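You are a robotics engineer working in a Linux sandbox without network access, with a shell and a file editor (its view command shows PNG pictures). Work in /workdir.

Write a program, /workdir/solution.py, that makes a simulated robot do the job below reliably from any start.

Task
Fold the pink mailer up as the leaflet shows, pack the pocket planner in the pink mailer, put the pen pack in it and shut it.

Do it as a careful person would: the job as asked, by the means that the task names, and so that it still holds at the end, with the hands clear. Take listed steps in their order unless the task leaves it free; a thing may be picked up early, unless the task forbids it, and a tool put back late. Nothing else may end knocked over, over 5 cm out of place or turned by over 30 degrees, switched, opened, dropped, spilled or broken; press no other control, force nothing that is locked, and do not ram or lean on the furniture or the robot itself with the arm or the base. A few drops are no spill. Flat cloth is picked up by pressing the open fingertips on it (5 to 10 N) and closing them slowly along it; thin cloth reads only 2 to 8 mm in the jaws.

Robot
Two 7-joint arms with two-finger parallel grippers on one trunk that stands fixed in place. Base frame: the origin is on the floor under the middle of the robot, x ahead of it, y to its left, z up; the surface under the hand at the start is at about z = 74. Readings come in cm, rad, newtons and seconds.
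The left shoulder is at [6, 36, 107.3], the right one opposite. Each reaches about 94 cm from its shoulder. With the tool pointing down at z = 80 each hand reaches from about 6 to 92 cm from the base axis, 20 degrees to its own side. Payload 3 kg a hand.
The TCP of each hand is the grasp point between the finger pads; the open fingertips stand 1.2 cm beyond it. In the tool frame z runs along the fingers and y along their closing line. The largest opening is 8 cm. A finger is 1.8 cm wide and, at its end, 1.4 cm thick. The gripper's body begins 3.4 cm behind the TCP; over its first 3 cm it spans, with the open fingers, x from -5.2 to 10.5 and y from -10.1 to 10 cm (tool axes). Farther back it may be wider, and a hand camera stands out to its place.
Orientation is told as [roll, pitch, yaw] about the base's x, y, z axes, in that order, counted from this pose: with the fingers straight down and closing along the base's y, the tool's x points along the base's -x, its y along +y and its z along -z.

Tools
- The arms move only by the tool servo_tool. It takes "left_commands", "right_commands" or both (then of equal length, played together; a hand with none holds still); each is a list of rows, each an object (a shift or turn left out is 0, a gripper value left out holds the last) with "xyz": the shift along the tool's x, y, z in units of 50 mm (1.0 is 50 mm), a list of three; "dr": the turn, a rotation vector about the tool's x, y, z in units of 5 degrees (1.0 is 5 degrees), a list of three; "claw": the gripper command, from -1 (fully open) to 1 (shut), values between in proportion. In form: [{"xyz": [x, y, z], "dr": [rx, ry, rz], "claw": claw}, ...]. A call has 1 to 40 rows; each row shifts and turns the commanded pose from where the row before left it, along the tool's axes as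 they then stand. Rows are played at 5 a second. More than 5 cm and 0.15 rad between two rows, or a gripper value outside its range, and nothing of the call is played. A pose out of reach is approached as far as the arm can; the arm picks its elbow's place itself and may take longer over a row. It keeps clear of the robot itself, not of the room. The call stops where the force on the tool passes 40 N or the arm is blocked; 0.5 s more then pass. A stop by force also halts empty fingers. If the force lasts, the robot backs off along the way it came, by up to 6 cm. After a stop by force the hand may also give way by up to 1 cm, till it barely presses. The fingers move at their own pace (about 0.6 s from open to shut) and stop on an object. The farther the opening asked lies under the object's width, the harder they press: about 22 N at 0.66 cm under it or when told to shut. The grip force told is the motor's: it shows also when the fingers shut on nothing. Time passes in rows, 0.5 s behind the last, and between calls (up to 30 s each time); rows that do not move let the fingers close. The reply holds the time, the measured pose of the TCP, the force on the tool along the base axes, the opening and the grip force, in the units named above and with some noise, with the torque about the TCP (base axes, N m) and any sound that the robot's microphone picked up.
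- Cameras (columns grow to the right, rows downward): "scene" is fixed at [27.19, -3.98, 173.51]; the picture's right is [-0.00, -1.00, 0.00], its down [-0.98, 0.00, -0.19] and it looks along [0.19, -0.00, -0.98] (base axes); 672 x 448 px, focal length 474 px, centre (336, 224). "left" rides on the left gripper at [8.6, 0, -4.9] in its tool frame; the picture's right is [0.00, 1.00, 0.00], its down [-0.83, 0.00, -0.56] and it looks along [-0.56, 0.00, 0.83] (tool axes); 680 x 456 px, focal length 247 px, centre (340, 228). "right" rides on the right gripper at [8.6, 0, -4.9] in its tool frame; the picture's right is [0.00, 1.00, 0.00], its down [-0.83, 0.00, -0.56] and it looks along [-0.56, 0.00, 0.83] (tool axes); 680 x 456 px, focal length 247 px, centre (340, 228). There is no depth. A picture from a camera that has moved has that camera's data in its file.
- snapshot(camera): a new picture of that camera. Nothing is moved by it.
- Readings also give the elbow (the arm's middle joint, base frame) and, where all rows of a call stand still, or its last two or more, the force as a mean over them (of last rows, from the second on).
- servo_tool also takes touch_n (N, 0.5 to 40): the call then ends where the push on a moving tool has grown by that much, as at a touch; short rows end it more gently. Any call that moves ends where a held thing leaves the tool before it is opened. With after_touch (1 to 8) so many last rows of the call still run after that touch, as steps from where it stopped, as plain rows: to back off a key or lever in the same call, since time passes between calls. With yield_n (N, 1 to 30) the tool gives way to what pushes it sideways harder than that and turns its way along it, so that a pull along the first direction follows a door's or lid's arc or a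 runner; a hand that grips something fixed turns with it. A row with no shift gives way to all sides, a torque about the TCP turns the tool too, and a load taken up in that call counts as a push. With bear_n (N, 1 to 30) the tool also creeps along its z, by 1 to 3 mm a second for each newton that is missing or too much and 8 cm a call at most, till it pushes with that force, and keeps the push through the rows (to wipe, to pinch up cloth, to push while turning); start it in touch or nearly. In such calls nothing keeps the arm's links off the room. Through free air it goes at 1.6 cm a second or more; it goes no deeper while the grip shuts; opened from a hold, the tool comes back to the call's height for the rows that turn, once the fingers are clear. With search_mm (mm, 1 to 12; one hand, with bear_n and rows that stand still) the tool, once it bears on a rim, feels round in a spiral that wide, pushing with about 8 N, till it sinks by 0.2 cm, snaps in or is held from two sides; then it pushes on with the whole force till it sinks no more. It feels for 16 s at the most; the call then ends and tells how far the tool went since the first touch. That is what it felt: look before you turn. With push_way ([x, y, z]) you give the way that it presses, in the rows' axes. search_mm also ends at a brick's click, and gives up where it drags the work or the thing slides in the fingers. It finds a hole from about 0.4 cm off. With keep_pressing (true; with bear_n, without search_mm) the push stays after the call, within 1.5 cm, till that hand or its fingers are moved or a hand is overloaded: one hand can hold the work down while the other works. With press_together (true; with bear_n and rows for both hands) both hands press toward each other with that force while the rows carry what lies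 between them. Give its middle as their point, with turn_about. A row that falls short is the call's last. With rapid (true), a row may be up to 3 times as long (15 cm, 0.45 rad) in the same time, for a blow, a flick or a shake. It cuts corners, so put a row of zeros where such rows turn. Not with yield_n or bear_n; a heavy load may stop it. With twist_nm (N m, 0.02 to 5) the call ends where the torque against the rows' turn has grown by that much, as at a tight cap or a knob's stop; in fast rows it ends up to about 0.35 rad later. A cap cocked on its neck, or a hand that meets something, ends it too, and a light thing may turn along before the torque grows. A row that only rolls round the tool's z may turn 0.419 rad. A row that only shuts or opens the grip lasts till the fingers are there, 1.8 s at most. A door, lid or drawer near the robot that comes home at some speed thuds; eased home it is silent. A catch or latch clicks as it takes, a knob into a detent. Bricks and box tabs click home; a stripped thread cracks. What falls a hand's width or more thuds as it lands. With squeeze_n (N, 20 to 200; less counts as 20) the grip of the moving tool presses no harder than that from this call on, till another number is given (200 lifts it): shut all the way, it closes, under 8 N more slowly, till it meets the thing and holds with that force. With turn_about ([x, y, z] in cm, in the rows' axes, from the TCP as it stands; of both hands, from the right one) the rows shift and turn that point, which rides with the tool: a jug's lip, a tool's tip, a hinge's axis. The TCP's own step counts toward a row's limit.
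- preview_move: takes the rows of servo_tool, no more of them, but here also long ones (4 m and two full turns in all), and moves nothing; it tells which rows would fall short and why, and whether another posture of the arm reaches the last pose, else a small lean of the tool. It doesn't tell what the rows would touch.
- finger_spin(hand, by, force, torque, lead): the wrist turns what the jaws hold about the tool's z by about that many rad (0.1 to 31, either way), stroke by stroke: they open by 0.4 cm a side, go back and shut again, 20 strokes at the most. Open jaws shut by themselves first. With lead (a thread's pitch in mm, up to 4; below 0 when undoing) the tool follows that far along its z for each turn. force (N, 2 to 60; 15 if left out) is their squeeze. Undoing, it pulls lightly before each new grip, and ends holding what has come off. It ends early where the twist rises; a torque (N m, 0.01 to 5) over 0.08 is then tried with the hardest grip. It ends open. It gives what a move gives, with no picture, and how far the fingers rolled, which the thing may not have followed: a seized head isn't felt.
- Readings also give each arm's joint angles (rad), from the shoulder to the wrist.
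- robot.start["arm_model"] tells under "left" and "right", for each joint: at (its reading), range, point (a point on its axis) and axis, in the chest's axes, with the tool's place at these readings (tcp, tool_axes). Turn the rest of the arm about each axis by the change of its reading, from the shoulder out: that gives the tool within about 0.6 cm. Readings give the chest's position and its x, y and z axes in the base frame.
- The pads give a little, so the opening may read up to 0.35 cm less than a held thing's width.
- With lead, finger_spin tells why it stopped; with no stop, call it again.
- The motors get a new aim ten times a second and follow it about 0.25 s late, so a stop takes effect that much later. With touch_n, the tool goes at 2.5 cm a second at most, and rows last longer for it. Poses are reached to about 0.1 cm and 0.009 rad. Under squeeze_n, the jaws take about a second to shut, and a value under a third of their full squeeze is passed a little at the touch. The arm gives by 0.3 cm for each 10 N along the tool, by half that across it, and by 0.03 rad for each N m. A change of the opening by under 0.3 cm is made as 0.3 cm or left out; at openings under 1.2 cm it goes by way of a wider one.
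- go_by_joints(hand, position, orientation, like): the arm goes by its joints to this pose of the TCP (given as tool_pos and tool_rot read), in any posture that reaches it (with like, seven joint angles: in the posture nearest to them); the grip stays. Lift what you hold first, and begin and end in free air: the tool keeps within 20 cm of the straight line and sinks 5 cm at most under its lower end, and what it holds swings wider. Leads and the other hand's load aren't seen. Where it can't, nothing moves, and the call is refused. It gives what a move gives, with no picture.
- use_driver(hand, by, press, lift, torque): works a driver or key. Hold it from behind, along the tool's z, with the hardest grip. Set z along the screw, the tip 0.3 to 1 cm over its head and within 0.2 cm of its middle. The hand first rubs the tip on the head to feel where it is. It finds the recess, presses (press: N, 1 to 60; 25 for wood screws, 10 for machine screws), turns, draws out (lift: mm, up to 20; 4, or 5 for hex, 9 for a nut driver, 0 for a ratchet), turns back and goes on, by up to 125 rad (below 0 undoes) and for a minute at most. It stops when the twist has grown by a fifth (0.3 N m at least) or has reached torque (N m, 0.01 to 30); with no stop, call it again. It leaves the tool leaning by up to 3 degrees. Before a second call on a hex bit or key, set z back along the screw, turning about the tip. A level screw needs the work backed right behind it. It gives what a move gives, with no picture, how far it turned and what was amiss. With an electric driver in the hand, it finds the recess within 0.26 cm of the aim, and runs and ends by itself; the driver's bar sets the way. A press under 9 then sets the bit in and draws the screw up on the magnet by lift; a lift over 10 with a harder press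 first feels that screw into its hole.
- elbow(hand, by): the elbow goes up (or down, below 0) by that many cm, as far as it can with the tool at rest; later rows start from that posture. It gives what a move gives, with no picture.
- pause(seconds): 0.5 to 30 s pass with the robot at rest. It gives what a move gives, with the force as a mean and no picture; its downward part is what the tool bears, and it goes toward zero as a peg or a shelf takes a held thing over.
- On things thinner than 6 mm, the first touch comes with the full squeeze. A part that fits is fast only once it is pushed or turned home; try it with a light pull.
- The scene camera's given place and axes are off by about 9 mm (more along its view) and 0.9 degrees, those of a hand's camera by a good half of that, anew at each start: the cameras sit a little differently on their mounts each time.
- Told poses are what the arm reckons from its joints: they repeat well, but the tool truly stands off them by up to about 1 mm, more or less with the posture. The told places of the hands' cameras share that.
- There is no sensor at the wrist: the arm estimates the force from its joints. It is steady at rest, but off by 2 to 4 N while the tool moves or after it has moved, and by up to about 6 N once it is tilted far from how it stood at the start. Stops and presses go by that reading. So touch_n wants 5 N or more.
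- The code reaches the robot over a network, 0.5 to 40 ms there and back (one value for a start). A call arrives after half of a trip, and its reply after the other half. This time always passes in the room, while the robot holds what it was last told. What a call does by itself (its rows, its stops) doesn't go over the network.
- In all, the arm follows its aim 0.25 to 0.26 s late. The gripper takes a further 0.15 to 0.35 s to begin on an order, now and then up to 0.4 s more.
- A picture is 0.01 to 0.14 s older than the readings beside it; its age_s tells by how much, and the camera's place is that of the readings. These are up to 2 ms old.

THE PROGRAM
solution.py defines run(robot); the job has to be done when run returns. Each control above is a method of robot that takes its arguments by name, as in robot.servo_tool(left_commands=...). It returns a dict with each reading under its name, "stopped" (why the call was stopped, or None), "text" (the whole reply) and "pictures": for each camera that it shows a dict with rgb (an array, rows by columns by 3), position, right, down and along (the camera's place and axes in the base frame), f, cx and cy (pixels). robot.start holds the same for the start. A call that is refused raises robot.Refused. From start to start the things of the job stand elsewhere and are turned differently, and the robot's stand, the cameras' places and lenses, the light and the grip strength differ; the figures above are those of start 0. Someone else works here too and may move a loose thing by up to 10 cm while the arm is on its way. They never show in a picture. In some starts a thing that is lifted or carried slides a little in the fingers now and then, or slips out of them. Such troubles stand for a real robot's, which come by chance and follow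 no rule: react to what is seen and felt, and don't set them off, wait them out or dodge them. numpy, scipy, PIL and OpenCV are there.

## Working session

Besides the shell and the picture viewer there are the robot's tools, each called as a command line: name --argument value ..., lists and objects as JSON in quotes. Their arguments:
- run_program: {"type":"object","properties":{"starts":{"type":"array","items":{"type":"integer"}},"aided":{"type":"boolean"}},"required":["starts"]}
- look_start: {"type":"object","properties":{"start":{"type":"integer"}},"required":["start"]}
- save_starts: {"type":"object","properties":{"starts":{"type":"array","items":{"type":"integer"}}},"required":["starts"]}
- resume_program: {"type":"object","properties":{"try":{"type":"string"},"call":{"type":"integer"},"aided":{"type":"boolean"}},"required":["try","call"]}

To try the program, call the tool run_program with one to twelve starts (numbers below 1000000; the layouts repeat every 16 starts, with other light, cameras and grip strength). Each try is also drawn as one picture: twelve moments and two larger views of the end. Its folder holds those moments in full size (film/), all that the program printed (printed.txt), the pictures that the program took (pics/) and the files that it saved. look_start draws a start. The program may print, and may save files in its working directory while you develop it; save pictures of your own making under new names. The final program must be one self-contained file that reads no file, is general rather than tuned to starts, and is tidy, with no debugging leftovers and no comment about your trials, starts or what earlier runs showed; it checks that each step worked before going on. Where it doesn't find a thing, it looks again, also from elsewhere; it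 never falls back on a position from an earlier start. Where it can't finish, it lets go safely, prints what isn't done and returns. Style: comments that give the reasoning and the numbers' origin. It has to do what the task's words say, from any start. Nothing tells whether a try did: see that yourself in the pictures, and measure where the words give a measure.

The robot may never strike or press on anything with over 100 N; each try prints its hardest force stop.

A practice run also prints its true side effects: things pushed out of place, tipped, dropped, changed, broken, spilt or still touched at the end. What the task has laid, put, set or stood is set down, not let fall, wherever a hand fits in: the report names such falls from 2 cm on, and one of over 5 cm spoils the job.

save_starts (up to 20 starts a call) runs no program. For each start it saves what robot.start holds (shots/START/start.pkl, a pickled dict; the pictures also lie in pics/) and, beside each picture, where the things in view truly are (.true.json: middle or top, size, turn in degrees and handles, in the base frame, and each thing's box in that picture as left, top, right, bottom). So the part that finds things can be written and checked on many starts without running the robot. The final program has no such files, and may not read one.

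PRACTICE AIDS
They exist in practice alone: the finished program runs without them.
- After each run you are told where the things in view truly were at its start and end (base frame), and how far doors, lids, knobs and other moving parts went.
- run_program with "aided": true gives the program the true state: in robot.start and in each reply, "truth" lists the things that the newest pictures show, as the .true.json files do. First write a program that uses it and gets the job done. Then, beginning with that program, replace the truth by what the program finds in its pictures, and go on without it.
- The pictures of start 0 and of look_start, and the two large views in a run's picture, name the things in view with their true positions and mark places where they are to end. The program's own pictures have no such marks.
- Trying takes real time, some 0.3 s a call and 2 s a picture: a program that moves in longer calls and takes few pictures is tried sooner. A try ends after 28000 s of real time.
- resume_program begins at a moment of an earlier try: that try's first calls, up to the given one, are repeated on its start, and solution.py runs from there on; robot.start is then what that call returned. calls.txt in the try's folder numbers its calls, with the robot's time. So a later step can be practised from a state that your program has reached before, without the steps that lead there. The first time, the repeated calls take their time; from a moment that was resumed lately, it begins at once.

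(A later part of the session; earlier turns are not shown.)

run_program --starts '[300,301,302,303,304,305,306,307]'

```text
start 300: the program ran to its end; ended at 959 s after 523 calls; force stops 0; side effects: none; picture: runs/123_start300/film.png
truly, at the start (base frame, cm): pink mailer middle [60.4, 10.0, 74.1], turned -47.0 degrees; pocket planner middle [54.1, -19.7, 75.2], turned -122.0 degrees; pink mailer inside top [60.6, 10.3, 74.3], turned -47.0 degrees; pen pack middle [62.2, -25.2, 75.2], turned -127.0 degrees; order tray middle [58.1, -22.4, 74.5], turned -124.0 degrees; pink mailer left back ear middle [59.1, 23.5, 74.1], turned to 0.0 degrees (shut 90.0, open 0.0); pink mailer left lid wing middle [65.9, 28.5, 74.1], turned to 0.0 degrees (shut 90.0, open 0.0); pink mailer back wall middle [66.5, 15.6, 74.1], turned to -0.0 degrees (shut 90.0, open 0.0); pink mailer lid middle [72.6, 21.2, 74.1], turned to -0.0 degrees (shut 90.0, open 0.0); pink mailer left outer wall middle [52.4, 18.7, 74.1], turned to -0.0 degrees (shut 90.0, open 0.0); pink mailer left wall top middle [50.2, 21.1, 74.1], turned to 0.0 degrees (shut 90.0, open 0.0); pink mailer left inner wall middle [48.0, 23.5, 74.1], turned to 0.0 degrees (shut 90.0, open 0.0); pink mailer tuck flap middle [78.3, 26.4, 74.1], turned to -0.0 degrees (shut 90.0, open 0.0); pink mailer right lid wing middle [79.2, 13.9, 74.1], turned to 0.0 degrees (shut 90.0, open 0.0); pink mailer right back ear middle [73.7, 7.5, 74.1], turned to 0.0 degrees (shut 90.0, open 0.0); pink mailer left front ear middle [47.0, 12.4, 74.1], turned to -0.0 degrees (shut 90.0, open 0.0)
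truly, at the end (base frame, cm): order tray middle [58.1, -22.4, 74.5], turned -124.0 degrees; pink mailer left wall top middle [54.6, -3.7, 80.1], turned to 87.4 degrees (shut 90.0, open 0.0); pink mailer left outer wall middle [54.6, -4.0, 77.1], turned to 89.5 degrees (shut 90.0, open 0.0); pink mailer left lid wing middle [54.6, -2.7, 77.8], turned to 94.3 degrees (shut 90.0, open 0.0); pink mailer left inner wall middle [54.6, -3.3, 77.2], turned to 91.9 degrees (shut 90.0, open 0.0); pink mailer right wall top middle [54.7, 13.4, 80.1], turned to 89.4 degrees (shut 90.0, open 0.0); pink mailer right outer wall middle [54.7, 13.7, 77.1], turned to 89.5 degrees (shut 90.0, open 0.0); pink mailer lid middle [54.6, 4.9, 79.9], turned to 90.0 degrees (shut 90.0, open 0.0); pink mailer right lid wing middle [54.6, 12.5, 77.8], turned to 90.7 degrees (shut 90.0, open 0.0); pink mailer right inner wall middle [54.7, 13.0, 77.2], turned to 89.9 degrees (shut 90.0, open 0.0)
truly, parts that move: pink mailer left back ear turns from 90 (shut) to 0 (open) degrees: 0 at the start, -22.4 to 158 on the way, 89.5 at the end; pink mailer left lid wing turns from 90 (shut) to 0 (open) degrees: 0 at the start, -0.4 to 161.2 on the way, 94.3 at the end; pink mailer back wall turns from 90 (shut) to 0 (open) degrees: -0 at the start, -0 to 146 on the way, 91.1 at the end; pink mailer lid turns from 90 (shut) to 0 (open) degrees: -0 at the start, -88.2 to 90 on the way, 90 at the end; pink mailer left outer wall turns from 90 (shut) to 0 (open) degrees: -0 at the start, -0.4 to 90.4 on the way, 89.5 at the end; pink mailer left wall top turns from 90 (shut) to 0 (open) degrees: 0 at the start, -0.5 to 99.5 on the way, 87.4 at the end; pink mailer left inner wall turns from 90 (shut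) to 0 (open) degrees: 0 at the start, 0 to 110.4 on the way, 91.9 at the end; pink mailer tuck flap turns from 90 (shut) to 0 (open) degrees: -0 at the start, -0 to 117.6 on the way, 89.6 at the end
The mailer is folded, packed and shut.

start 301: the program ran to its end; ended at 879 s after 483 calls; force stops 0; side effects: none; picture: runs/123_start301/film.png
truly, at the start (base frame, cm): pink mailer middle [60.6, 17.1, 74.1], turned -110.0 degrees; pocket planner middle [56.0, -29.6, 75.2], turned -71.0 degrees; pink mailer inside top [61.0, 17.0, 74.3], turned -110.0 degrees; pen pack middle [65.3, -26.7, 75.2], turned -76.0 degrees; order tray middle [60.6, -28.2, 74.5], turned -73.0 degrees; pink mailer front wall middle [52.8, 19.9, 74.1], turned to 0.0 degrees (shut 90.0, open 0.0); pink mailer left front ear middle [56.5, 30.1, 74.1], turned to -0.0 degrees (shut 90.0, open 0.0); pink mailer left outer wall middle [64.6, 28.3, 74.1], turned to -0.0 degrees (shut 90.0, open 0.0); pink mailer left wall top middle [65.7, 31.3, 74.1], turned to 0.0 degrees (shut 90.0, open 0.0); pink mailer right front ear middle [49.3, 9.6, 74.1], turned to -0.0 degrees (shut 90.0, open 0.0); pink mailer left inner wall middle [66.8, 34.4, 74.1], turned to 0.0 degrees (shut 90.0, open 0.0); pink mailer right outer wall middle [56.7, 6.0, 74.1], turned to -0.0 degrees (shut 90.0, open 0.0); pink mailer back wall middle [68.5, 14.3, 74.1], turned to -0.0 degrees (shut 90.0, open 0.0); pink mailer left back ear middle [72.0, 24.6, 74.1], turned to 0.0 degrees (shut 90.0, open 0.0); pink mailer right wall top middle [55.6, 2.9, 74.1], turned to 0.0 degrees (shut 90.0, open 0.0); pink mailer right back ear middle [64.8, 4.1, 74.1], turned to 0.0 degrees (shut 90.0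, open 0.0)
truly, at the end (base frame, cm): order tray middle [60.6, -28.2, 74.5], turned -73.0 degrees; pink mailer left wall top middle [54.0, -3.8, 80.0], turned to 92.4 degrees (shut 90.0, open 0.0); pink mailer left outer wall middle [54.0, -4.1, 77.1], turned to 89.5 degrees (shut 90.0, open 0.0); pink mailer left lid wing middle [54.0, -2.8, 77.7], turned to 94.8 degrees (shut 90.0, open 0.0); pink mailer left inner wall middle [54.0, -3.4, 77.1], turned to 86.9 degrees (shut 90.0, open 0.0); pink mailer right wall top middle [54.5, 13.2, 80.0], turned to 94.2 degrees (shut 90.0, open 0.0); pink mailer right outer wall middle [54.6, 13.6, 77.1], turned to 89.6 degrees (shut 90.0, open 0.0); pink mailer lid middle [54.2, 4.7, 79.9], turned to 90.7 degrees (shut 90.0, open 0.0); pink mailer right lid wing middle [54.5, 12.3, 77.7], turned to 92.5 degrees (shut 90.0, open 0.0); pink mailer right inner wall middle [54.5, 12.9, 77.1], turned to 85.0 degrees (shut 90.0, open 0.0)
truly, parts that move: pink mailer front wall turns from 90 (shut) to 0 (open) degrees: 0 at the start, -19.8 to 144.6 on the way, 89.3 at the end; pink mailer left front ear turns from 90 (shut) to 0 (open) degrees: -0 at the start, -17.7 to 156.9 on the way, 89.5 at the end; pink mailer left outer wall turns from 90 (shut) to 0 (open) degrees: -0 at the start, -0.5 to 90.1 on the way, 89.5 at the end; pink mailer left wall top turns from 90 (shut) to 0 (open) degrees: 0 at the start, -0.4 to 99.2 on the way, 92.4 at the end; pink mailer right front ear turns from 90 (shut) to 0 (open) degrees: -0 at the start, -17.7 to 159.2 on the way, 89.5 at the end; pink mailer left inner wall turns from 90 (shut) to 0 (open) degrees: 0 at the start, 0 to 96.7 on the way, 86.9 at the end; pink mailer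 right outer wall turns from 90 (shut) to 0 (open) degrees: -0 at the start, -1.1 to 90.4 on the way, 89.6 at the end; pink mailer back wall turns from 90 (shut) to 0 (open) degrees: -0 at the start, -0 to 145 on the way, 91.1 at the end
The mailer is folded, packed and shut.

start 302: the program ran to its end; ended at 885 s after 491 calls; force stops 2, the hardest at 40 N; side effects: none; picture: runs/123_start302/film.png
truly, at the start (base frame, cm): pink mailer middle [43.6, 11.6, 74.1], turned 36.0 degrees; pocket planner middle [43.8, -27.5, 75.2], turned -74.0 degrees; pink mailer inside top [43.3, 11.9, 74.3], turned 36.0 degrees; pen pack middle [53.3, -25.2, 75.2], turned -79.0 degrees; order tray middle [48.4, -26.4, 74.5], turned -76.0 degrees; pink mailer right inner wall middle [58.4, 22.4, 74.1], turned to 0.0 degrees (shut 90.0, open 0.0); pink mailer right wall top middle [55.8, 20.5, 74.1], turned to 0.0 degrees (shut 90.0, open 0.0); pink mailer right outer wall middle [53.1, 18.6, 74.1], turned to -0.0 degrees (shut 90.0, open 0.0); pink mailer right back ear middle [47.5, 24.7, 74.1], turned to 0.0 degrees (shut 90.0, open 0.0); pink mailer right front ear middle [57.2, 11.4, 74.1], turned to -0.0 degrees (shut 90.0, open 0.0); pink mailer right lid wing middle [41.7, 30.8, 74.1], turned to 0.0 degrees (shut 90.0, open 0.0); pink mailer back wall middle [38.6, 18.4, 74.1], turned to -0.0 degrees (shut 90.0, open 0.0); pink mailer front wall middle [48.5, 4.9, 74.1], turned to 0.0 degrees (shut 90.0, open 0.0); pink mailer left front ear middle [39.7, -1.4, 74.1], turned to -0.0 degrees (shut 90.0, open 0.0); pink mailer lid middle [33.8, 25.0, 74.1], turned to -0.0 degrees (shut 90.0, open 0.0); pink mailer tuck flap middle [29.2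, 31.3, 74.1], turned to -0.0 degrees (shut 90.0, open 0.0)
truly, at the end (base frame, cm): order tray middle [48.4, -26.4, 74.5], turned -76.0 degrees; pink mailer left wall top middle [54.2, -2.9, 80.0], turned to 91.0 degrees (shut 90.0, open 0.0); pink mailer left outer wall middle [54.2, -3.3, 77.1], turned to 89.5 degrees (shut 90.0, open 0.0); pink mailer left lid wing middle [54.1, -2.0, 77.7], turned to 92.2 degrees (shut 90.0, open 0.0); pink mailer left inner wall middle [54.2, -2.5, 77.1], turned to 88.3 degrees (shut 90.0, open 0.0); pink mailer right wall top middle [53.8, 14.1, 80.0], turned to 93.7 degrees (shut 90.0, open 0.0); pink mailer right outer wall middle [53.7, 14.4, 77.1], turned to 89.5 degrees (shut 90.0, open 0.0); pink mailer right inner wall middle [53.8, 13.7, 77.1], turned to 85.6 degrees (shut 90.0, open 0.0); pink mailer right lid wing middle [53.7, 13.1, 77.7], turned to 94.5 degrees (shut 90.0, open 0.0); pink mailer lid middle [53.9, 5.6, 79.8], turned to 91.1 degrees (shut 90.0, open 0.0)
truly, parts that move: pink mailer right inner wall turns from 90 (shut) to 0 (open) degrees: 0 at the start, 0 to 104.1 on the way, 85.6 at the end; pink mailer right wall top turns from 90 (shut) to 0 (open) degrees: 0 at the start, 0 to 94.9 on the way, 93.7 at the end; pink mailer right outer wall turns from 90 (shut) to 0 (open) degrees: -0 at the start, -1.5 to 90.4 on the way, 89.5 at the end; pink mailer right back ear turns from 90 (shut) to 0 (open) degrees: 0 at the start, -19.6 to 156.7 on the way, 89.5 at the end; pink mailer right front ear turns from 90 (shut) to 0 (open) degrees: -0 at the start, -21 to 159 on the way, 89.5 at the end; pink mailer right lid wing turns from 90 (shut) to 0 (open) degrees: 0 at the start, 0 to 161.1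 on the way, 94.5 at the end; pink mailer back wall turns from 90 (shut) to 0 (open) degrees: -0 at the start, -0 to 145 on the way, 91.2 at the end; pink mailer front wall turns from 90 (shut) to 0 (open) degrees: 0 at the start, -19.9 to 145.9 on the way, 89.2 at the end
The mailer is folded, packed and shut.

start 303: the program ran to its end; ended at 902 s after 669 calls; force stops 27, the hardest at 52 N; side effects: none; picture: runs/123_start303/film.png
truly, at the start (base frame, cm): pink mailer middle [57.6, -7.0, 74.1], turned 64.0 degrees; pocket planner middle [59.1, -39.6, 75.2], turned -66.0 degrees; pink mailer inside top [57.3, -6.8, 74.3], turned 64.0 degrees; pen pack middle [68.1, -35.9, 75.2], turned -71.0 degrees; pink mailer right back ear middle [55.0, 6.4, 74.1], turned to 0.0 degrees (shut 90.0, open 0.0); pink mailer right lid wing middle [47.0, 9.1, 74.1], turned to 0.0 degrees (shut 90.0, open 0.0); pink mailer right wall top middle [64.2, 6.6, 74.1], turned to 0.0 degrees (shut 90.0, open 0.0); pink mailer right outer wall middle [62.8, 3.7, 74.1], turned to -0.0 degrees (shut 90.0, open 0.0); pink mailer right inner wall middle [65.6, 9.5, 74.1], turned to 0.0 degrees (shut 90.0, open 0.0); pink mailer back wall middle [50.1, -3.3, 74.1], turned to -0.0 degrees (shut 90.0, open 0.0); pink mailer lid middle [42.7, 0.2, 74.1], turned to -0.0 degrees (shut 90.0, open 0.0); pink mailer right front ear middle [69.8, -0.7, 74.1], turned to -0.0 degrees (shut 90.0, open 0.0); pink mailer left inner wall middle [49.7, -23.4, 74.1], turned to 0.0 degrees (shut 90.0, open 0.0); pink mailer left wall top middle [51.1, -20.5, 74.1], turned to 0.0 degrees (shut 90.0, open 0.0); pink mailer tuck flap middle [35.7, 3.6, 74.1], turned to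 -0.0 degrees (shut 90.0, open 0.0); pink mailer front wall middle [65.1, -10.6, 74.1], turned to 0.0 degrees (shut 90.0, open 0.0)
truly, at the end (base frame, cm): pink mailer middle [58.5, 18.0, 74.2], turned 94.0 degrees; pink mailer inside top [58.1, 18.0, 74.3], turned 94.0 degrees; pen pack middle [68.1, -35.9, 75.2], turned -71.0 degrees; pink mailer right front ear middle [66.0, 29.4, 74.2], turned to 0.2 degrees (shut 90.0, open 0.0); pink mailer left lid wing middle [42.7, 7.1, 74.2], turned to 0.1 degrees (shut 90.0, open 0.0); pink mailer right wall top middle [57.5, 33.1, 74.2], turned to -0.0 degrees (shut 90.0, open 0.0); pink mailer right inner wall middle [57.3, 36.3, 74.2], turned to 0.0 degrees (shut 90.0, open 0.0); pink mailer right outer wall middle [57.8, 29.8, 74.2], turned to -0.0 degrees (shut 90.0, open 0.0); pink mailer tuck flap middle [34.2, 16.4, 74.1], turned to 0.0 degrees (shut 90.0, open 0.0); pink mailer lid middle [42.0, 16.9, 74.2], turned to -0.0 degrees (shut 90.0, open 0.0); pink mailer left back ear middle [51.1, 6.6, 74.2], turned to 0.0 degrees (shut 90.0, open 0.0); pink mailer front wall middle [66.8, 18.6, 74.2], turned to 0.1 degrees (shut 90.0, open 0.0); pink mailer right back ear middle [49.6, 28.3, 74.2], turned to 0.2 degrees (shut 90.0, open 0.0); pink mailer back wall middle [50.2, 17.5, 74.2], turned to -0.0 degrees (shut 90.0, open 0.0); pink mailer right lid wing middle [41.3, 26.8, 74.2], turned to 0.2 degrees (shut 90.0, open 0.0); pink mailer left outer wall middle [59.3, 6.3, 74.2], turned to -0.0 degrees (shut 90.0, open 0.0)
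truly, parts that move: pink mailer right back ear turns from 90 (shut) to 0 (open) degrees: 0 at the start, 0 to 0.2 on the way, 0.2 at the end; pink mailer right lid wing turns from 90 (shut) to 0 (open) degrees: 0 at the start, 0 to 0.5 on the way, 0.2 at the end; pink mailer right wall top turns from 90 (shut) to 0 (open) degrees: 0 at the start, 0 to 0 on the way, -0 at the end; pink mailer right outer wall turns from 90 (shut) to 0 (open) degrees: -0 at the start, -0 to 0.2 on the way, -0 at the end; pink mailer right inner wall turns from 90 (shut) to 0 (open) degrees: 0 at the start, 0 to 0 on the way, 0 at the end; pink mailer back wall turns from 90 (shut) to 0 (open) degrees: -0 at the start, -0 to -0 on the way, -0 at the end; pink mailer lid turns from 90 (shut) to 0 (open) degrees: -0 at the start, -0 to -0 on the way, -0 at the end; pink mailer right front ear turns from 90 (shut) to 0 (open) degrees: -0 at the start, -0 to 0.2 on the way, 0.2 at the end
Trouble while raising the front wall: the blank does not come to the site.
Trouble while raising the front wall: the blank does not come to the site.
Trouble while raising the front wall: the blank does not come to the site.
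Trouble while raising the front wall: the blank does not come to the site.
Not done: raising the front wall, raising the back wall, creasing the walls, folding the left back ear, folding the left front ear, folding the right back ear, folding the right front ear, folding the left side wall, folding the right side wall, setting the box by the tray, bending the wings, creasing the wings, folding the tuck, packing the pocket planner, packing the pen pack, raising the lid, shutting the lid.

start 304: the program ran to its end; ended at 880 s after 488 calls; force stops 1, the hardest at 40 N; side effects: none; picture: runs/123_start304/film.png
truly, at the start (base frame, cm): pink mailer middle [50.2, 11.2, 74.1], turned 143.0 degrees; pocket planner middle [39.5, -23.7, 75.2], turned -91.0 degrees; pink mailer inside top [49.9, 10.8, 74.3], turned 143.0 degrees; pen pack middle [49.3, -24.3, 75.2], turned -96.0 degrees; pink mailer front wall middle [55.2, 17.8, 74.1], turned to 0.0 degrees (shut 90.0, open 0.0); pink mailer left front ear middle [63.8, 11.1, 74.1], turned to -0.0 degrees (shut 90.0, open 0.0); order tray middle [44.3, -24.0, 74.5], turned -93.0 degrees; pink mailer right front ear middle [46.5, 24.3, 74.1], turned to -0.0 degrees (shut 90.0, open 0.0); pink mailer left outer wall middle [59.5, 4.0, 74.1], turned to -0.0 degrees (shut 90.0, open 0.0); pink mailer left wall top middle [62.2, 2.0, 74.1], turned to 0.0 degrees (shut 90.0, open 0.0); mailer leaflet middle [83.9, 8.0, 87.3], turned -87.0 degrees; pink mailer right outer wall middle [40.8, 18.3, 74.1], turned to -0.0 degrees (shut 90.0, open 0.0); pink mailer left inner wall middle [64.7, 0.0, 74.1], turned to 0.0 degrees (shut 90.0, open 0.0); pink mailer left lid wing middle [47.9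, -8.0, 74.1], turned to 0.0 degrees (shut 90.0, open 0.0); pink mailer back wall middle [45.1, 4.5, 74.1], turned to -0.0 degrees (shut 90.0, open 0.0); pink mailer left back ear middle [53.8, -2.0, 74.1], turned to 0.0 degrees (shut 90.0, open 0.0)
truly, at the end (base frame, cm): order tray middle [44.3, -24.0, 74.5], turned -93.0 degrees; pink mailer left wall top middle [52.8, -3.2, 80.1], turned to 88.3 degrees (shut 90.0, open 0.0); pink mailer left outer wall middle [52.8, -3.5, 77.1], turned to 89.5 degrees (shut 90.0, open 0.0); pink mailer left inner wall middle [52.8, -2.8, 77.2], turned to 91.0 degrees (shut 90.0, open 0.0); pink mailer left lid wing middle [52.7, -2.2, 77.7], turned to 94.9 degrees (shut 90.0, open 0.0); pink mailer right wall top middle [52.5, 13.9, 80.0], turned to 94.8 degrees (shut 90.0, open 0.0); pink mailer right outer wall middle [52.5, 14.2, 77.1], turned to 89.6 degrees (shut 90.0, open 0.0); pink mailer right inner wall middle [52.6, 13.5, 77.1], turned to 84.7 degrees (shut 90.0, open 0.0); pink mailer right lid wing middle [52.5, 12.9, 77.7], turned to 94.1 degrees (shut 90.0, open 0.0); pink mailer lid middle [52.6, 5.3, 79.9], turned to 90.8 degrees (shut 90.0, open 0.0)
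truly, parts that move: pink mailer front wall turns from 90 (shut) to 0 (open) degrees: 0 at the start, -20.1 to 144.4 on the way, 89.5 at the end; pink mailer left front ear turns from 90 (shut) to 0 (open) degrees: -0 at the start, -17.3 to 157.9 on the way, 89.5 at the end; pink mailer right front ear turns from 90 (shut) to 0 (open) degrees: -0 at the start, -17.3 to 158.7 on the way, 89.5 at the end; pink mailer left outer wall turns from 90 (shut) to 0 (open) degrees: -0 at the start, -0.3 to 90.3 on the way, 89.5 at the end; pink mailer left wall top turns from 90 (shut) to 0 (open) degrees: 0 at the start, -0.4 to 99.3 on the way, 88.3 at the end; pink mailer right outer wall turns from 90 (shut) to 0 (open) degrees: -0 at the start, -1.2 to 90.4 on the way, 89.6 at the end; pink mailer left inner wall turns from 90 (shut) to 0 (open) degrees: 0 at the start, 0 to 100.2 on the way, 91 at the end; pink mailer left lid wing turns from 90 (shut) to 0 (open) degrees: 0 at the start, -0.6 to 161.9 on the way, 94.9 at the end
The mailer is folded, packed and shut.

start 305: the program ran to its end; ended at 928 s after 511 calls; force stops 3, the hardest at 48 N; side effects: none; picture: runs/123_start305/film.png
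truly, at the start (base frame, cm): pink mailer middle [54.0, 7.7, 74.1], turned 6.0 degrees; pocket planner middle [54.4, -24.8, 75.2], turned -108.0 degrees; pink mailer inside top [54.0, 8.1, 74.3], turned 6.0 degrees; pen pack middle [63.6, -28.1, 75.2], turned -113.0 degrees; pink mailer right lid wing middle [62.0, 25.3, 74.1], turned to 0.0 degrees (shut 90.0, open 0.0); pink mailer right back ear middle [63.9, 17.1, 74.1], turned to 0.0 degrees (shut 90.0, open 0.0); pink mailer lid middle [52.2, 24.2, 74.1], turned to -0.0 degrees (shut 90.0, open 0.0); pink mailer back wall middle [53.1, 16.1, 74.1], turned to -0.0 degrees (shut 90.0, open 0.0); order tray middle [58.9, -26.4, 74.5], turned -110.0 degrees; pink mailer tuck flap middle [51.3, 32.0, 74.1], turned to -0.0 degrees (shut 90.0, open 0.0); pink mailer right outer wall middle [65.8, 9.1, 74.1], turned to -0.0 degrees (shut 90.0, open 0.0); pink mailer right wall top middle [69.0, 9.4, 74.1], turned to 0.0 degrees (shut 90.0, open 0.0); pink mailer right inner wall middle [72.2, 9.8, 74.1], turned to 0.0 degrees (shut 90.0, open 0.0); pink mailer left lid wing middle [42.4, 23.2, 74.1], turned to 0.0 degrees (shut 90.0, open 0.0); pink mailer left back ear middle [42.3, 14.7, 74.1], turned to 0.0 degrees (shut 90.0, open 0.0); pink mailer right front ear middle [65.7, 0.8, 74.1], turned to -0.0 degrees (shut 90.0, open 0.0)
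truly, at the end (base frame, cm): order tray middle [58.9, -26.4, 74.5], turned -110.0 degrees; pink mailer left wall top middle [54.5, -3.6, 80.1], turned to 89.0 degrees (shut 90.0, open 0.0); pink mailer left outer wall middle [54.5, -3.9, 77.1], turned to 89.5 degrees (shut 90.0, open 0.0); pink mailer left lid wing middle [54.4, -2.6, 77.7], turned to 93.5 degrees (shut 90.0, open 0.0); pink mailer left inner wall middle [54.5, -3.2, 77.2], turned to 90.3 degrees (shut 90.0, open 0.0); pink mailer right wall top middle [54.4, 13.5, 80.1], turned to 83.1 degrees (shut 90.0, open 0.0); pink mailer right outer wall middle [54.4, 13.8, 77.1], turned to 89.6 degrees (shut 90.0, open 0.0); pink mailer lid middle [54.4, 4.9, 79.9], turned to 91.1 degrees (shut 90.0, open 0.0); pink mailer right inner wall middle [54.4, 13.1, 77.2], turned to 96.1 degrees (shut 90.0, open 0.0)
truly, parts that move: pink mailer right lid wing turns from 90 (shut) to 0 (open) degrees: 0 at the start, -0.1 to 160.1 on the way, 94.1 at the end; pink mailer right back ear turns from 90 (shut) to 0 (open) degrees: 0 at the start, -22.2 to 156.7 on the way, 89.5 at the end; pink mailer lid turns from 90 (shut) to 0 (open) degrees: -0 at the start, -88.3 to 91.1 on the way, 91.1 at the end; pink mailer back wall turns from 90 (shut) to 0 (open) degrees: -0 at the start, -0 to 146 on the way, 90.9 at the end; pink mailer tuck flap turns from 90 (shut) to 0 (open) degrees: -0 at the start, -0 to 117.8 on the way, 88.5 at the end; pink mailer right outer wall turns from 90 (shut) to 0 (open) degrees: -0 at the start, -1.4 to 90.4 on the way, 89.6 at the end; pink mailer right wall top turns from 90 (shut) to 0 (open) degrees: 0 at the start, 0 to 92.3 on the way, 83.1 at the end; pink mailer right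 inner wall turns from 90 (shut) to 0 (open) degrees: 0 at the start, 0 to 110.5 on the way, 96.1 at the end
The mailer is folded, packed and shut.

start 306: the program ran to its end; ended at 824 s after 462 calls; force stops 3, the hardest at 46 N; side effects: none; picture: runs/123_start306/film.png
truly, at the start (base frame, cm): pink mailer middle [44.0, 10.1, 74.1], turned -131.0 degrees; pocket planner middle [46.1, -23.1, 75.2], turned -120.0 degrees; pink mailer inside top [44.3, 9.8, 74.3], turned -131.0 degrees; pen pack middle [54.4, -28.3, 75.2], turned -125.0 degrees; order tray middle [50.2, -25.6, 74.5], turned -122.0 degrees; pink mailer right lid wing middle [49.9, -8.3, 74.1], turned to 0.0 degrees (shut 90.0, open 0.0); pink mailer tuck flap middle [62.2, -6.1, 74.1], turned to -0.0 degrees (shut 90.0, open 0.0); pink mailer right back ear middle [42.9, -3.5, 74.1], turned to 0.0 degrees (shut 90.0, open 0.0); pink mailer left inner wall middle [56.1, 23.8, 74.1], turned to 0.0 degrees (shut 90.0, open 0.0); pink mailer lid middle [56.4, -0.9, 74.1], turned to -0.0 degrees (shut 90.0, open 0.0); pink mailer left wall top middle [54.0, 21.4, 74.1], turned to 0.0 degrees (shut 90.0, open 0.0); pink mailer left outer wall middle [51.8, 18.9, 74.1], turned to -0.0 degrees (shut 90.0, open 0.0); pink mailer left back ear middle [57.3, 12.8, 74.1], turned to 0.0 degrees (shut 90.0, open 0.0); pink mailer left front ear middle [45.0, 23.6, 74.1], turned to -0.0 degrees (shut 90.0, open 0.0); pink mailer back wall middle [50.3, 4.5, 74.1], turned to -0.0 degrees (shut 90.0, open 0.0); pink mailer right inner wall middle [31.9, -3.7, 74.1], turned to 0.0 degrees (shut 90.0, open 0.0)
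truly, at the end (base frame, cm): order tray middle [50.2, -25.6, 74.5], turned -122.0 degrees; pink mailer left wall top middle [53.6, -3.8, 80.1], turned to 88.0 degrees (shut 90.0, open 0.0); pink mailer left outer wall middle [53.6, -4.2, 77.1], turned to 89.5 degrees (shut 90.0, open 0.0); pink mailer left inner wall middle [53.6, -3.5, 77.2], turned to 91.3 degrees (shut 90.0, open 0.0); pink mailer left lid wing middle [53.5, -2.8, 77.7], turned to 95.0 degrees (shut 90.0, open 0.0); pink mailer right wall top middle [53.9, 13.2, 80.0], turned to 94.6 degrees (shut 90.0, open 0.0); pink mailer right outer wall middle [53.9, 13.5, 77.1], turned to 89.6 degrees (shut 90.0, open 0.0); pink mailer lid middle [53.7, 4.7, 79.8], turned to 91.2 degrees (shut 90.0, open 0.0); pink mailer right inner wall middle [53.9, 12.8, 77.1], turned to 84.7 degrees (shut 90.0, open 0.0); pink mailer right lid wing middle [53.8, 12.3, 77.7], turned to 92.4 degrees (shut 90.0, open 0.0); pink mailer back wall middle [48.4, 4.8, 77.1], turned to 91.2 degrees (shut 90.0, open 0.0)
truly, parts that move: pink mailer right lid wing turns from 90 (shut) to 0 (open) degrees: 0 at the start, 0 to 157.2 on the way, 92.4 at the end; pink mailer tuck flap turns from 90 (shut) to 0 (open) degrees: -0 at the start, -0 to 117.8 on the way, 88.3 at the end; pink mailer right back ear turns from 90 (shut) to 0 (open) degrees: 0 at the start, -22.1 to 157 on the way, 89.5 at the end; pink mailer left inner wall turns from 90 (shut) to 0 (open) degrees: 0 at the start, 0 to 109.1 on the way, 91.3 at the end; pink mailer lid turns from 90 (shut) to 0 (open) degrees: -0 at the start, -88.5 to 91.2 on the way, 91.2 at the end; pink mailer left wall top turns from 90 (shut) to 0 (open) degrees: 0 at the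 start, -0.4 to 98.7 on the way, 88 at the end; pink mailer left outer wall turns from 90 (shut) to 0 (open) degrees: -0 at the start, -0.7 to 90.4 on the way, 89.5 at the end; pink mailer left back ear turns from 90 (shut) to 0 (open) degrees: 0 at the start, -22.1 to 159.4 on the way, 89.5 at the end
The mailer is folded, packed and shut.

start 307: the program ran to its end; ended at 976 s after 535 calls; force stops 2, the hardest at 40 N; side effects: none; picture: runs/123_start307/film.png
truly, at the start (base frame, cm): pink mailer middle [60.9, 18.0, 74.1], turned 40.0 degrees; pocket planner middle [55.7, -27.4, 75.2], turned -76.0 degrees; pink mailer inside top [60.7, 18.3, 74.3], turned 40.0 degrees; pen pack middle [65.3, -25.4, 75.2], turned -81.0 degrees; order tray middle [60.4, -26.4, 74.5], turned -78.0 degrees; pink mailer left lid wing middle [42.8, 24.5, 74.1], turned to 0.0 degrees (shut 90.0, open 0.0); pink mailer left back ear middle [47.3, 17.4, 74.1], turned to 0.0 degrees (shut 90.0, open 0.0); pink mailer lid middle [50.4, 30.8, 74.1], turned to -0.0 degrees (shut 90.0, open 0.0); pink mailer back wall middle [55.6, 24.5, 74.1], turned to -0.0 degrees (shut 90.0, open 0.0); pink mailer left outer wall middle [51.8, 10.5, 74.1], turned to -0.0 degrees (shut 90.0, open 0.0); pink mailer tuck flap middle [45.4, 36.8, 74.1], turned to -0.0 degrees (shut 90.0, open 0.0); pink mailer left wall top middle [49.3, 8.4, 74.1], turned to 0.0 degrees (shut 90.0, open 0.0); pink mailer left front ear middle [57.8, 4.8, 74.1], turned to -0.0 degrees (shut 90.0, open 0.0); pink mailer left inner wall middle [46.8, 6.4, 74.1], turned to 0.0 degrees (shut 90.0, open 0.0); pink mailer right lid wing middle [58.0, 37.1, 74.1], turned to 0.0 degrees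 (shut 90.0, open 0.0); pink mailer right back ear middle [64.1, 31.3, 74.1], turned to 0.0 degrees (shut 90.0, open 0.0)
truly, at the end (base frame, cm): order tray middle [60.4, -26.4, 74.5], turned -78.0 degrees; pink mailer left wall top middle [54.9, -3.1, 80.1], turned to 88.5 degrees (shut 90.0, open 0.0); pink mailer left outer wall middle [54.9, -3.4, 77.1], turned to 89.5 degrees (shut 90.0, open 0.0); pink mailer left lid wing middle [54.9, -2.2, 77.7], turned to 92.8 degrees (shut 90.0, open 0.0); pink mailer left inner wall middle [54.9, -2.7, 77.2], turned to 90.8 degrees (shut 90.0, open 0.0); pink mailer right wall top middle [55.0, 13.9, 80.0], turned to 94.8 degrees (shut 90.0, open 0.0); pink mailer right outer wall middle [55.0, 14.3, 77.1], turned to 89.6 degrees (shut 90.0, open 0.0); pink mailer right inner wall middle [55.0, 13.6, 77.1], turned to 84.7 degrees (shut 90.0, open 0.0); pink mailer right lid wing middle [55.0, 12.9, 77.7], turned to 94.8 degrees (shut 90.0, open 0.0); pink mailer lid middle [55.0, 5.4, 79.9], turned to 90.5 degrees (shut 90.0, open 0.0)
truly, parts that move: pink mailer left lid wing turns from 90 (shut) to 0 (open) degrees: 0 at the start, -1 to 158.7 on the way, 92.8 at the end; pink mailer left back ear turns from 90 (shut) to 0 (open) degrees: 0 at the start, -21.7 to 156.1 on the way, 89.5 at the end; pink mailer lid turns from 90 (shut) to 0 (open) degrees: -0 at the start, -88.7 to 90.5 on the way, 90.5 at the end; pink mailer back wall turns from 90 (shut) to 0 (open) degrees: -0 at the start, -0 to 145.8 on the way, 91.2 at the end; pink mailer left outer wall turns from 90 (shut) to 0 (open) degrees: -0 at the start, -1.4 to 90.4 on the way, 89.5 at the end; pink mailer tuck flap turns from 90 (shut) to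 0 (open) degrees: -0 at the start, -0.2 to 117.8 on the way, 89.1 at the end; pink mailer left wall top turns from 90 (shut) to 0 (open) degrees: 0 at the start, -0.4 to 99.5 on the way, 88.5 at the end; pink mailer left front ear turns from 90 (shut) to 0 (open) degrees: -0 at the start, -18.6 to 157.7 on the way, 89.5 at the end
The mailer is folded, packed and shut.
```

```bash
cd /workdir && cat p/e_worker.py; ls runs/123_start303 runs/123_start303/pics | head -40
```

```text
# ---------------------------------------------------------------- looking

MIDDLE = V(0, 4.5, 0)                   # of the flat blank, which lies within 23 cm of this point
CAMERA = V(8.6, 0, -4.9 - TIP)          # from between the fingertips
GAZE = 24                               # between the fingers and the middle of what the camera sees beside them
WORLD = on_table(0, 0)


def watch(frame, target, heading, tilt, distance):
    """Waypoint for a look at target, from this heading and tilt off the vertical."""
    return frame(target, axes(heading, tilt - GAZE), 8, CAMERA + distance * V(-sin(GAZE), 0, cos(GAZE)))


class Worker(Arms):
    """The arms, with what is known of the cameras, the mailer and the place to work at."""

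    def __init__(self, robot):
        super().__init__(robot)
        self.mounts = {hand: np.zeros(6) for hand in HANDS}
        self.state = {}
        self.depth = self.left = None   # the bare table's far end, and the y at which the blank is worked
        self.holder = None              # the hand that grips the front wall

    @property
    def box(self):
        return on_table(self.state['x'], self.state['y'], self.state['yaw'])

    def side(self, hand):
        """The mailer's frame, mirrored so that x points to the hand's side."""
        return self.box.side(OWN[hand])

    def angle(self, panel):
        return self.state.get(panel, 0)

    def view(self, hand):
        self.call('snapshot', camera=hand)
        blocks = []
        for each in HANDS:
            (place, tool), (fingers, body) = self.pose(each), hand_blocks(self.gap(each))
            blocks += [corners @ tool.T + place for corners in (fingers if each == hand else fingers + body)]
        return View(self.reading['pictures'][hand], self.mounts[hand], blocks)

    def park(self, hand):
        """Up and out to the hand's own side, where it hides nothing."""
        self.travel(hand, WORLD((45, 8 + 38 * OWN[hand], 30), axes(180), 8))

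    def over_blank(self, hand, turn, tilt, across=0):
        line = (self.box.point(MIDDLE) - SHOULDER[hand]) * (1, 1, 0)
        middle = SHOULDER[hand] * (1, 1, 0) + line * min(1, 64 / np.linalg.norm(line))      # within easy reach
        heading = easy_heading(hand, middle) + turn
        return watch(WORLD, middle + Rz(heading) @ V(0, across, 0), heading, tilt, 34)

    def lookouts(self, hand):
        """Places to see the mailer from. The raised lid is seen from the side and front, so that the leaflet's pink
        drawings aren't behind it. Only a low view shows whether a shut lid is level with the walls."""
        if self.angle('back') <= 30:
            return [self.over_blank(hand, *shot) for shot in ((0, 24), (50, 35), (-50, 35))]
        if self.angle('lid') > 75 and hand == 'left':
            return [watch(self.box, (0, 0, 6), heading, 72, 32) for heading in (25, 0, 45)]
        return [watch(self.side(hand), (0, 2, 8), heading, tilt, 36) for heading, tilt in ((-20, 56), (10, 45), (-40, 50))]

    def look(self, *hands, panels=()):
        """Finds the mailer and the angles of these panels again, from one lookout of each hand after another."""
        views = []
        for number in range(3):
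            for hand in hands:
                self.travel(hand, self.lookouts(hand)[number], out=self.angle('back') > 30, loose=True)
            views += [self.view(hand) for hand in hands]
            if self.recognise(views, panels):
                return
        raise Trouble('the mailer is not to be seen as it should be')

    def recognise(self, views, panels=()):
        """Fits the mailer where it was, and else where the newest views have most pink."""
        fits = [fit_mailer(views, self.state, panels, self.holder)]
        for view in views[-2:]:
            if max(agreement for _, agreement in fits) < .8:
                patch = largest_patch(view.vote('pink') > .35)
                moved = search(view, MAILER, self.state, patch, self.state['yaw'] + np.arange(-60, 61, 10))
                fits.append(fit_mailer(views, moved, panels))
        state, self.agreement = max(fits, key=lambda entry: entry[1])
        if self.agreement > .68:
            self.state = state
        return self.agreement > .68

    def confirm(self, *hands):
        """A last look from where the hands are, as the mailer may have been moved while they came."""
        state, self.agreement = fit([self.view(hand) for hand in hands], MAILER, self.state, PLACE, (10, 5, 4))
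        if self.agreement < .5 or np.abs(MAILER.corners(state) - MAILER.corners(self.state)).max() > 1.2:
            raise Trouble('the mailer has moved')
        if self.angle('back') <= 30:    # such close views are good enough for the flat blank only
            self.state = state

    def find_blank(self):
        """Looks straight down on the table before the robot, then on its parts. Returns the view that shows the blank."""
        for spot in ((55, 10, 0), (55, 25, 0), (50, -2, 0), (65, 12, 0)):
            self.travel('left', watch(WORLD, spot, 180, 8, 40))
            view = self.view('left')
            patch = largest_patch(view.vote('pink') > .35)
            if patch.sum() > 5000:
                state = fit([view], MAILER, search(view, MAILER, self.state, patch, range(0, 360, 10)), PLACE)[0]
                if overlap(view, MAILER, state, patch) > .85:
                    self.state = state
                    return view
        raise Trouble('the mailer is not to be found')

    def calibrate(self):
        """Views of the blank tell how the cameras sit on their mounts: as told, they put it up to 1.3 cm off. A step
        sideways shows a mount's turn, and views from different sides show its shift. Returns the views."""
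        views = []
        for hand in HANDS:
            for shot in ((0, 24, 14), (0, 24, -14), (50, 35), (0, 52), (-50, 35)):
                self.travel(hand, self.over_blank(hand, *shot))
                views.append(self.view(hand))
            self.park(hand)
        state, agreement = fit(views, MAILER, self.state, PLACE, (20, 10, 5, 4, 4), list(self.mounts.values()))
        if agreement < .78:
            self.mounts = {hand: np.zeros(6) for hand in HANDS}
            raise Trouble('the views of the blank disagree')
        self.state = state
        return views

    def find_item(self, item):
        """Looks over the table to the right of the mailer, then round about. What lies inside the mailer doesn't count."""
        for spot in ((56, -28, 0), (48, -16, 0), (66, -16, 0), (44, -36, 0), (68, -36, 0), (66, 2, 0)):
            self.travel('right', watch(WORLD, spot, 210, 15, 34), loose=True)
            state = spot_item(self.view('right'), item, TABLE + .35)    # on the tray's floor
            if state and (np.abs(self.box.local(item.frame(state).origin)[:2]) > (SIDE, END)).any():
                return state
        raise Trouble(f'the {item.name} is not to be found')
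runs/123_start303:
calls.txt
film
film.png
pics
printed.txt
solution.py

runs/123_start303/pics:
000_left.json
000_left.png
000_right.json
000_right.png
000_scene.json
000_scene.png
003_left.json
003_left.png
006_left.json
006_left.png
008_left.json
008_left.png
011_left.json
011_left.png
013_left.json
013_left.png
016_left.json
016_left.png
022_right.json
022_right.png
024_right.json
024_right.png
027_right.json
027_right.png
029_right.json
029_right.png
032_right.json
032_right.png
035_right.json
035_right.png
038_right.json
```

View /workdir/runs/123_start303/film.png

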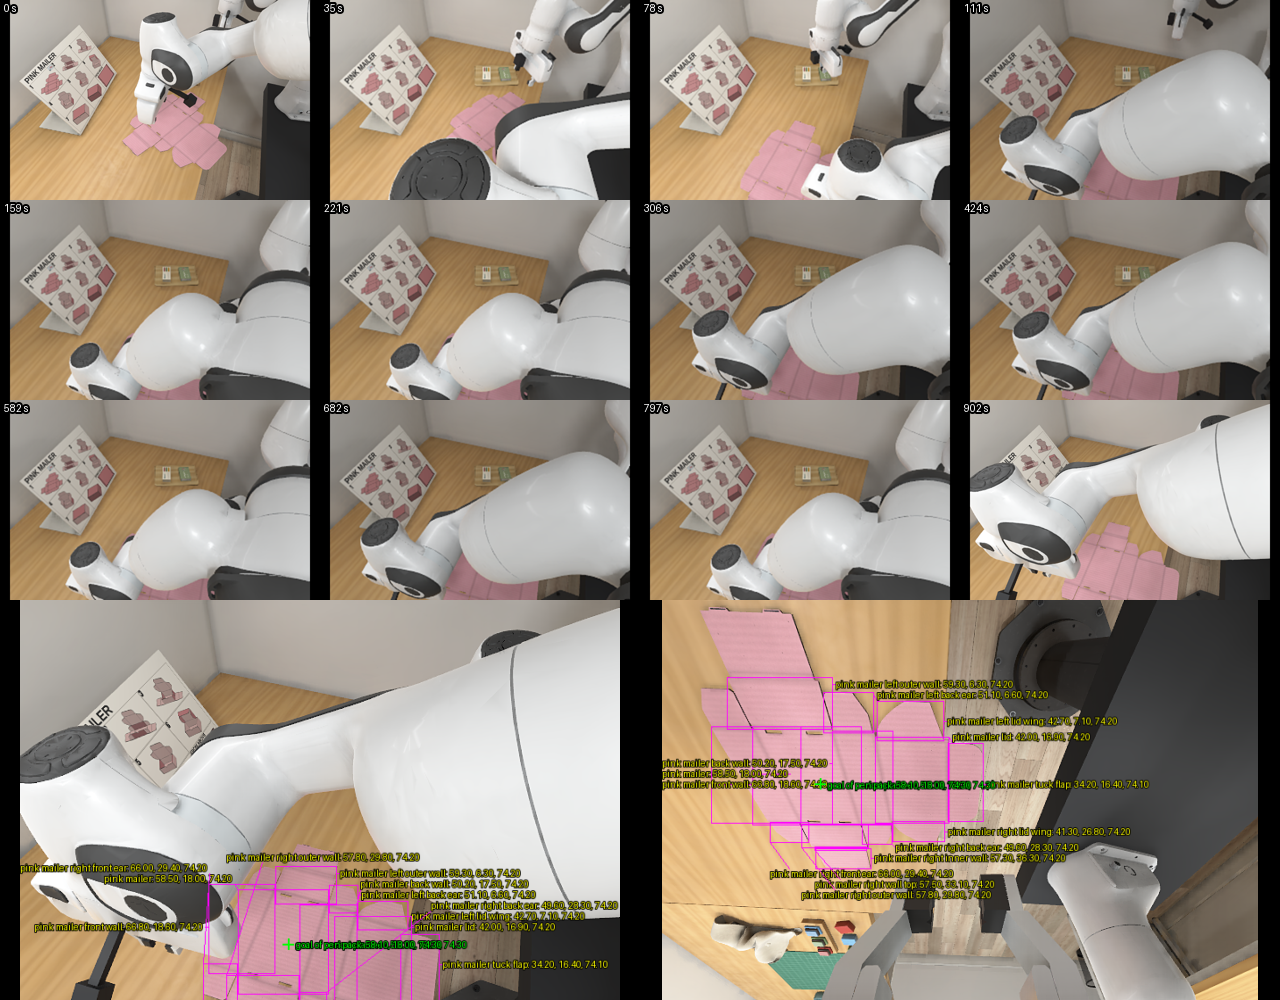

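```bash
cd /workdir && cat p/d_arms.py; cut -c1-220 runs/123_start303/calls.txt | head -90
```

```text
# ---------------------------------------------------------------- moving

OWN = {'left': 1, 'right': -1}          # the side that is a hand's own, of the robot and of the mailer
OTHER = {'left': 'right', 'right': 'left'}
SHOULDER = {'left': V(6, 36, 107.3), 'right': V(6, -36, 107.3)}
ELBOW_OUT = {'left': 58, 'right': -38}  # y of an elbow that is kept out of the other arm's way
ELBOW_LIMIT = -39                       # the room's wall is close on the right: that elbow stays about as far in as its shoulder


def easy_heading(hand, place):
    """The camera's heading at which the last joint is in the middle of its range (a fit to the arm's model)."""
    return 180 - 50 * OWN[hand] + 1.3 * azimuth(place - SHOULDER[hand])


def twist(hand, waypoint):
    return abs(wrap(azimuth(waypoint[1][:, 0]) - easy_heading(hand, waypoint[0])))


def rotation_vector(matrix):
    return Rotation.from_matrix(matrix).as_rotvec(degrees=True)


class Arms:
    """Takes the hands through waypoints and keeps the newest reading."""

    def __init__(self, robot):
        self.robot, self.reading, self.model = robot, robot.start, robot.start['arm_model']
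        self.aim = {hand: self.pose(hand) for hand in HANDS}
        self.clicks = 0

    def call(self, tool, **arguments):
        try:
            self.reading = self.reading | getattr(self.robot, tool)(**arguments)
        except self.robot.Refused as refusal:
            raise Trouble(f'{tool} was refused: {refusal}') from None
        self.clicks += self.reading['text'].count('click')

    def pose(self, hand):
        return V(*self.reading[hand + '_tool_pos']), Rotation.from_euler('xyz', self.reading[hand + '_tool_rot']).as_matrix() @ DOWN

    def tip(self, hand, spot=(0, 0, 0)):
        place, tool = self.pose(hand)
        return place + tool @ (V(*spot) + V(0, 0, TIP))

    def gap(self, hand):
        return self.reading[hand + '_finger_gap']

    def load(self, hand):
        return self.reading[hand + '_wrist_force'][2]

    def pause(self, seconds):
        self.call('pause', seconds=seconds)

    def go(self, ways, step=4., turn=7.4, hold=0, loose=False, **options):
        """Straight through the waypoints, in rows of at most step and turn, and hold more rows at rest.

        Two hands keep pace with each other. A stop is trouble, unless the move is loose."""
        poses, rows = {hand: self.aim[hand] for hand in ways}, []
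        for goals in zip(*ways.values()):
            legs = {hand: (place - poses[hand][0], rotation_vector(poses[hand][1].T @ tool), gap)
                    for hand, (place, tool, gap) in zip(ways, goals)}
            count = int(np.ceil(max(1, *(max(np.linalg.norm(shift) / step, np.linalg.norm(spin) / turn) - 1e-6
                                         for shift, spin, _ in legs.values()))))
            for _ in range(count):
                row = {}
                for hand, (shift, spin, gap) in legs.items():
                    place, tool = poses[hand]
                    row[hand] = {'xyz': list(tool.T @ shift / count / 5), 'dr': list(spin / count / 5)}
                    if gap is not None:
                        row[hand]['claw'] = float(1 - gap / 4)
                    poses[hand] = place + shift / count, tool @ turned(spin / count)
                rows.append((row, dict(poses)))
        rows += [({hand: {} for hand in ways}, poses)] * hold
        for first in range(0, len(rows), 40):
            part = rows[first:first + 40]
            self.call('servo_tool', **{hand + '_commands': [row[hand] for row, _ in part] for hand in ways}, **options)
            self.aim.update(part[-1][1])
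            if self.reading['stopped'] or 'out of reach' in self.reading['text']:
                self.aim.update({hand: self.pose(hand) for hand in ways})
                if not loose:
                    raise Trouble(self.reading['stopped'] or 'a pose is out of reach')
                break

    def move(self, hand, *way, **options):
        self.go({hand: way}, **options)

    def shifted(self, hand, up=0, back=0, gap=None):
        """Waypoint above the present one, or behind it along the fingers."""
        place, tool = self.aim[hand]
        return place + V(0, 0, up) - back * tool[:, 2], tool, gap

    def press(self, hand, at, force):
        """Comes down till the hand bears this force; at(up) is its waypoint so far above where it should touch.

        The arm gives .03 cm to a newton along the fingers and half that across them."""
        self.move(hand, at(.8), hold=3)
        give, free, depth, missing = .015 * (1 + self.aim[hand][1][2, 2] ** 2), self.load(hand), 0, force
        for _ in range(6):
            depth += give * min(missing, 17)
            self.move(hand, at(-depth), step=.3, hold=3)
            missing = force - (self.load(hand) - free)
            if missing < 3:
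                return
        raise Trouble(f'the {hand} hand finds nothing to press on')

    def forward(self, hand, joints):
        """TCP, tool axes and elbow at these joint angles."""
        arm, matrix, shift = self.model[hand], V(*self.reading['chest axes']).T, V(*self.reading['chest position'])
        turns = Rotation.from_rotvec(V(*arm['axis']) * (joints - arm['at'])[:, None]).as_matrix()
        points = []
        for turn, point in zip(turns, V(*arm['point'])):
            points.append(shift + matrix @ point)
            shift, matrix = points[-1] - matrix @ turn @ point, matrix @ turn
        return shift + matrix @ arm['tcp'], matrix @ V(*arm['tool_axes']).T, points[3]

    def posture(self, hand, place, tool, out=False, near=None):
        """Joint angles for a pose, away from their limits: with the elbow upright or out, or close to near."""
        low, high = V(*self.model[hand]['range']).T

        def misfit(joints):
            at, matrix, elbow = self.forward(hand, joints)
            wish = .5 * (joints - near) if near is not None else .04 * (elbow[1] - ELBOW_OUT[hand]) if out else .3 * joints[2]
            return np.r_[2 * (at - place), rotation_vector(matrix @ tool.T), wish, ((2 * joints - low - high) / (high - low)) ** 9,
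                         .3 * max(0, ELBOW_LIMIT - elbow[1]), .05 * joints[[0, 2, 4]]]

        # The search starts from an arm that points at the wrist, with the last joint in each third of its range.
        facing = -np.radians(azimuth(place - 20 * tool[:, 2] - SHOULDER[hand]))
        swing = out * {'left': 1.2, 'right': .5}[hand]
        seeds = [near] if near is not None else [V(facing - swing, .5, swing, 1.9, 0, 1, last) for last in (-2.5, -.8, .9)]
        fits = [least_squares(misfit, np.clip(seed, low + .1, high - .1), bounds=(low + .05, high - .05), max_nfev=40, ftol=1e-4)
                for seed in seeds]
        return min(fits, key=lambda result: result.cost).x

    def by_joints(self, hand, place, tool, joints, loose):
        """Goes into a posture. Where the joints' way would bow over 3.5 cm off the straight line, it is split."""
        start, middle = self.aim[hand][0], (V(*self.reading[hand + '_joint angles']) + joints) / 2
        at, matrix, _ = self.forward(hand, middle)
        line = place - start
        on_line = start + line * np.clip((at - start) @ line / (line @ line + 1), .3, .7)
        if np.linalg.norm(at - on_line) > 3.5 and np.abs(joints - middle).max() > .15:
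            self.by_joints(hand, on_line, matrix, self.posture(hand, on_line, matrix, near=middle), loose)
            return self.by_joints(hand, place, tool, joints, loose)
        try:
            self.call('go_by_joints', hand=hand, position=list(place), like=list(joints),
                      orientation=list(Rotation.from_matrix(tool @ DOWN).as_euler('xyz')))
        except Trouble:     # it wants more room round the robot than rows do
            return self.move(hand, (place, tool, None), loose=loose)
        self.aim[hand] = self.pose(hand) if self.reading['stopped'] else (place, tool)
        if self.reading['stopped']:
            raise Trouble(self.reading['stopped'])

    def travel(self, hand, waypoint, out=False, loose=False):
        """Through free air into a chosen posture, since rows alone let the joints drift into their limits."""
        place, tool, gap = waypoint
        self.by_joints(hand, place, tool, self.posture(hand, place, tool, out), loose)
        if gap is not None and abs(gap - self.gap(hand)) > .2:
            self.move(hand, self.shifted(hand, gap=gap), loose=True)

    def elbow_out(self, hand):
        height = self.forward(hand, self.posture(hand, *self.aim[hand], out=True))[2][2]
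        self.call('elbow', hand=hand, by=float(height - self.reading[hand + '_elbow'][2]))
1 1.2 s go_by_joints
2 2.7 s go_by_joints
3 2.7 s snapshot
4 6.1 s go_by_joints
5 6.1 s snapshot
6 8.9 s go_by_joints
7 8.9 s snapshot
8 11.6 s go_by_joints
9 11.6 s snapshot
10 14.6 s go_by_joints
11 14.7 s snapshot
12 16.7 s go_by_joints
13 16.7 s snapshot
14 19.0 s go_by_joints
15 20.9 s go_by_joints
16 22.9 s go_by_joints
17 24.5 s go_by_joints
18 24.6 s snapshot
19 27.0 s go_by_joints
20 27.0 s snapshot
21 29.6 s go_by_joints
22 29.6 s snapshot
23 31.5 s go_by_joints
24 31.6 s snapshot
25 34.8 s go_by_joints
26 34.8 s snapshot
27 36.3 s go_by_joints
28 39.5 s go_by_joints
29 39.6 s snapshot
30 40.8 s go_by_joints
31 40.8 s snapshot
32 43.0 s go_by_joints
33 45.4 s go_by_joints
34 46.9 s go_by_joints
35 47.0 s snapshot
36 50.0 s go_by_joints
37 51.6 s servo_tool
38 53.8 s go_by_joints
39 55.3 s servo_tool
40 55.4 s snapshot
41 55.4 s snapshot
42 56.8 s servo_tool
43 57.7 s servo_tool
44 60.0 s servo_tool
45 60.8 s servo_tool
46 63.0 s servo_tool
47 63.7 s servo_tool
48 72.3 s servo_tool
49 74.0 s servo_tool
50 75.3 s servo_tool
51 76.4 s servo_tool
52 78.5 s go_by_joints
53 80.2 s go_by_joints
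54 81.7 s servo_tool
55 83.7 s go_by_joints
56 85.0 s servo_tool
57 85.1 s snapshot
58 87.4 s go_by_joints
59 89.0 s servo_tool
60 90.5 s go_by_joints
61 92.2 s go_by_joints
62 94.0 s servo_tool
63 94.0 s snapshot
64 94.1 s snapshot
65 95.6 s servo_tool
66 96.5 s servo_tool
67 98.6 s servo_tool
68 99.3 s servo_tool
69 101.6 s servo_tool
70 102.3 s servo_tool
71 104.8 s servo_tool
72 105.9 s servo_tool
73 107.1 s servo_tool
74 108.7 s go_by_joints
75 110.9 s go_by_joints
76 113.2 s servo_tool
77 114.8 s go_by_joints
78 116.3 s servo_tool
79 116.3 s snapshot
80 118.5 s go_by_joints
81 120.2 s servo_tool
82 121.7 s go_by_joints
83 123.2 s go_by_joints
84 124.8 s servo_tool
85 124.8 s snapshot
86 124.8 s snapshot
87 126.2 s servo_tool
88 127.1 s servo_tool
89 129.7 s servo_tool
90 130.5 s servo_tool
```

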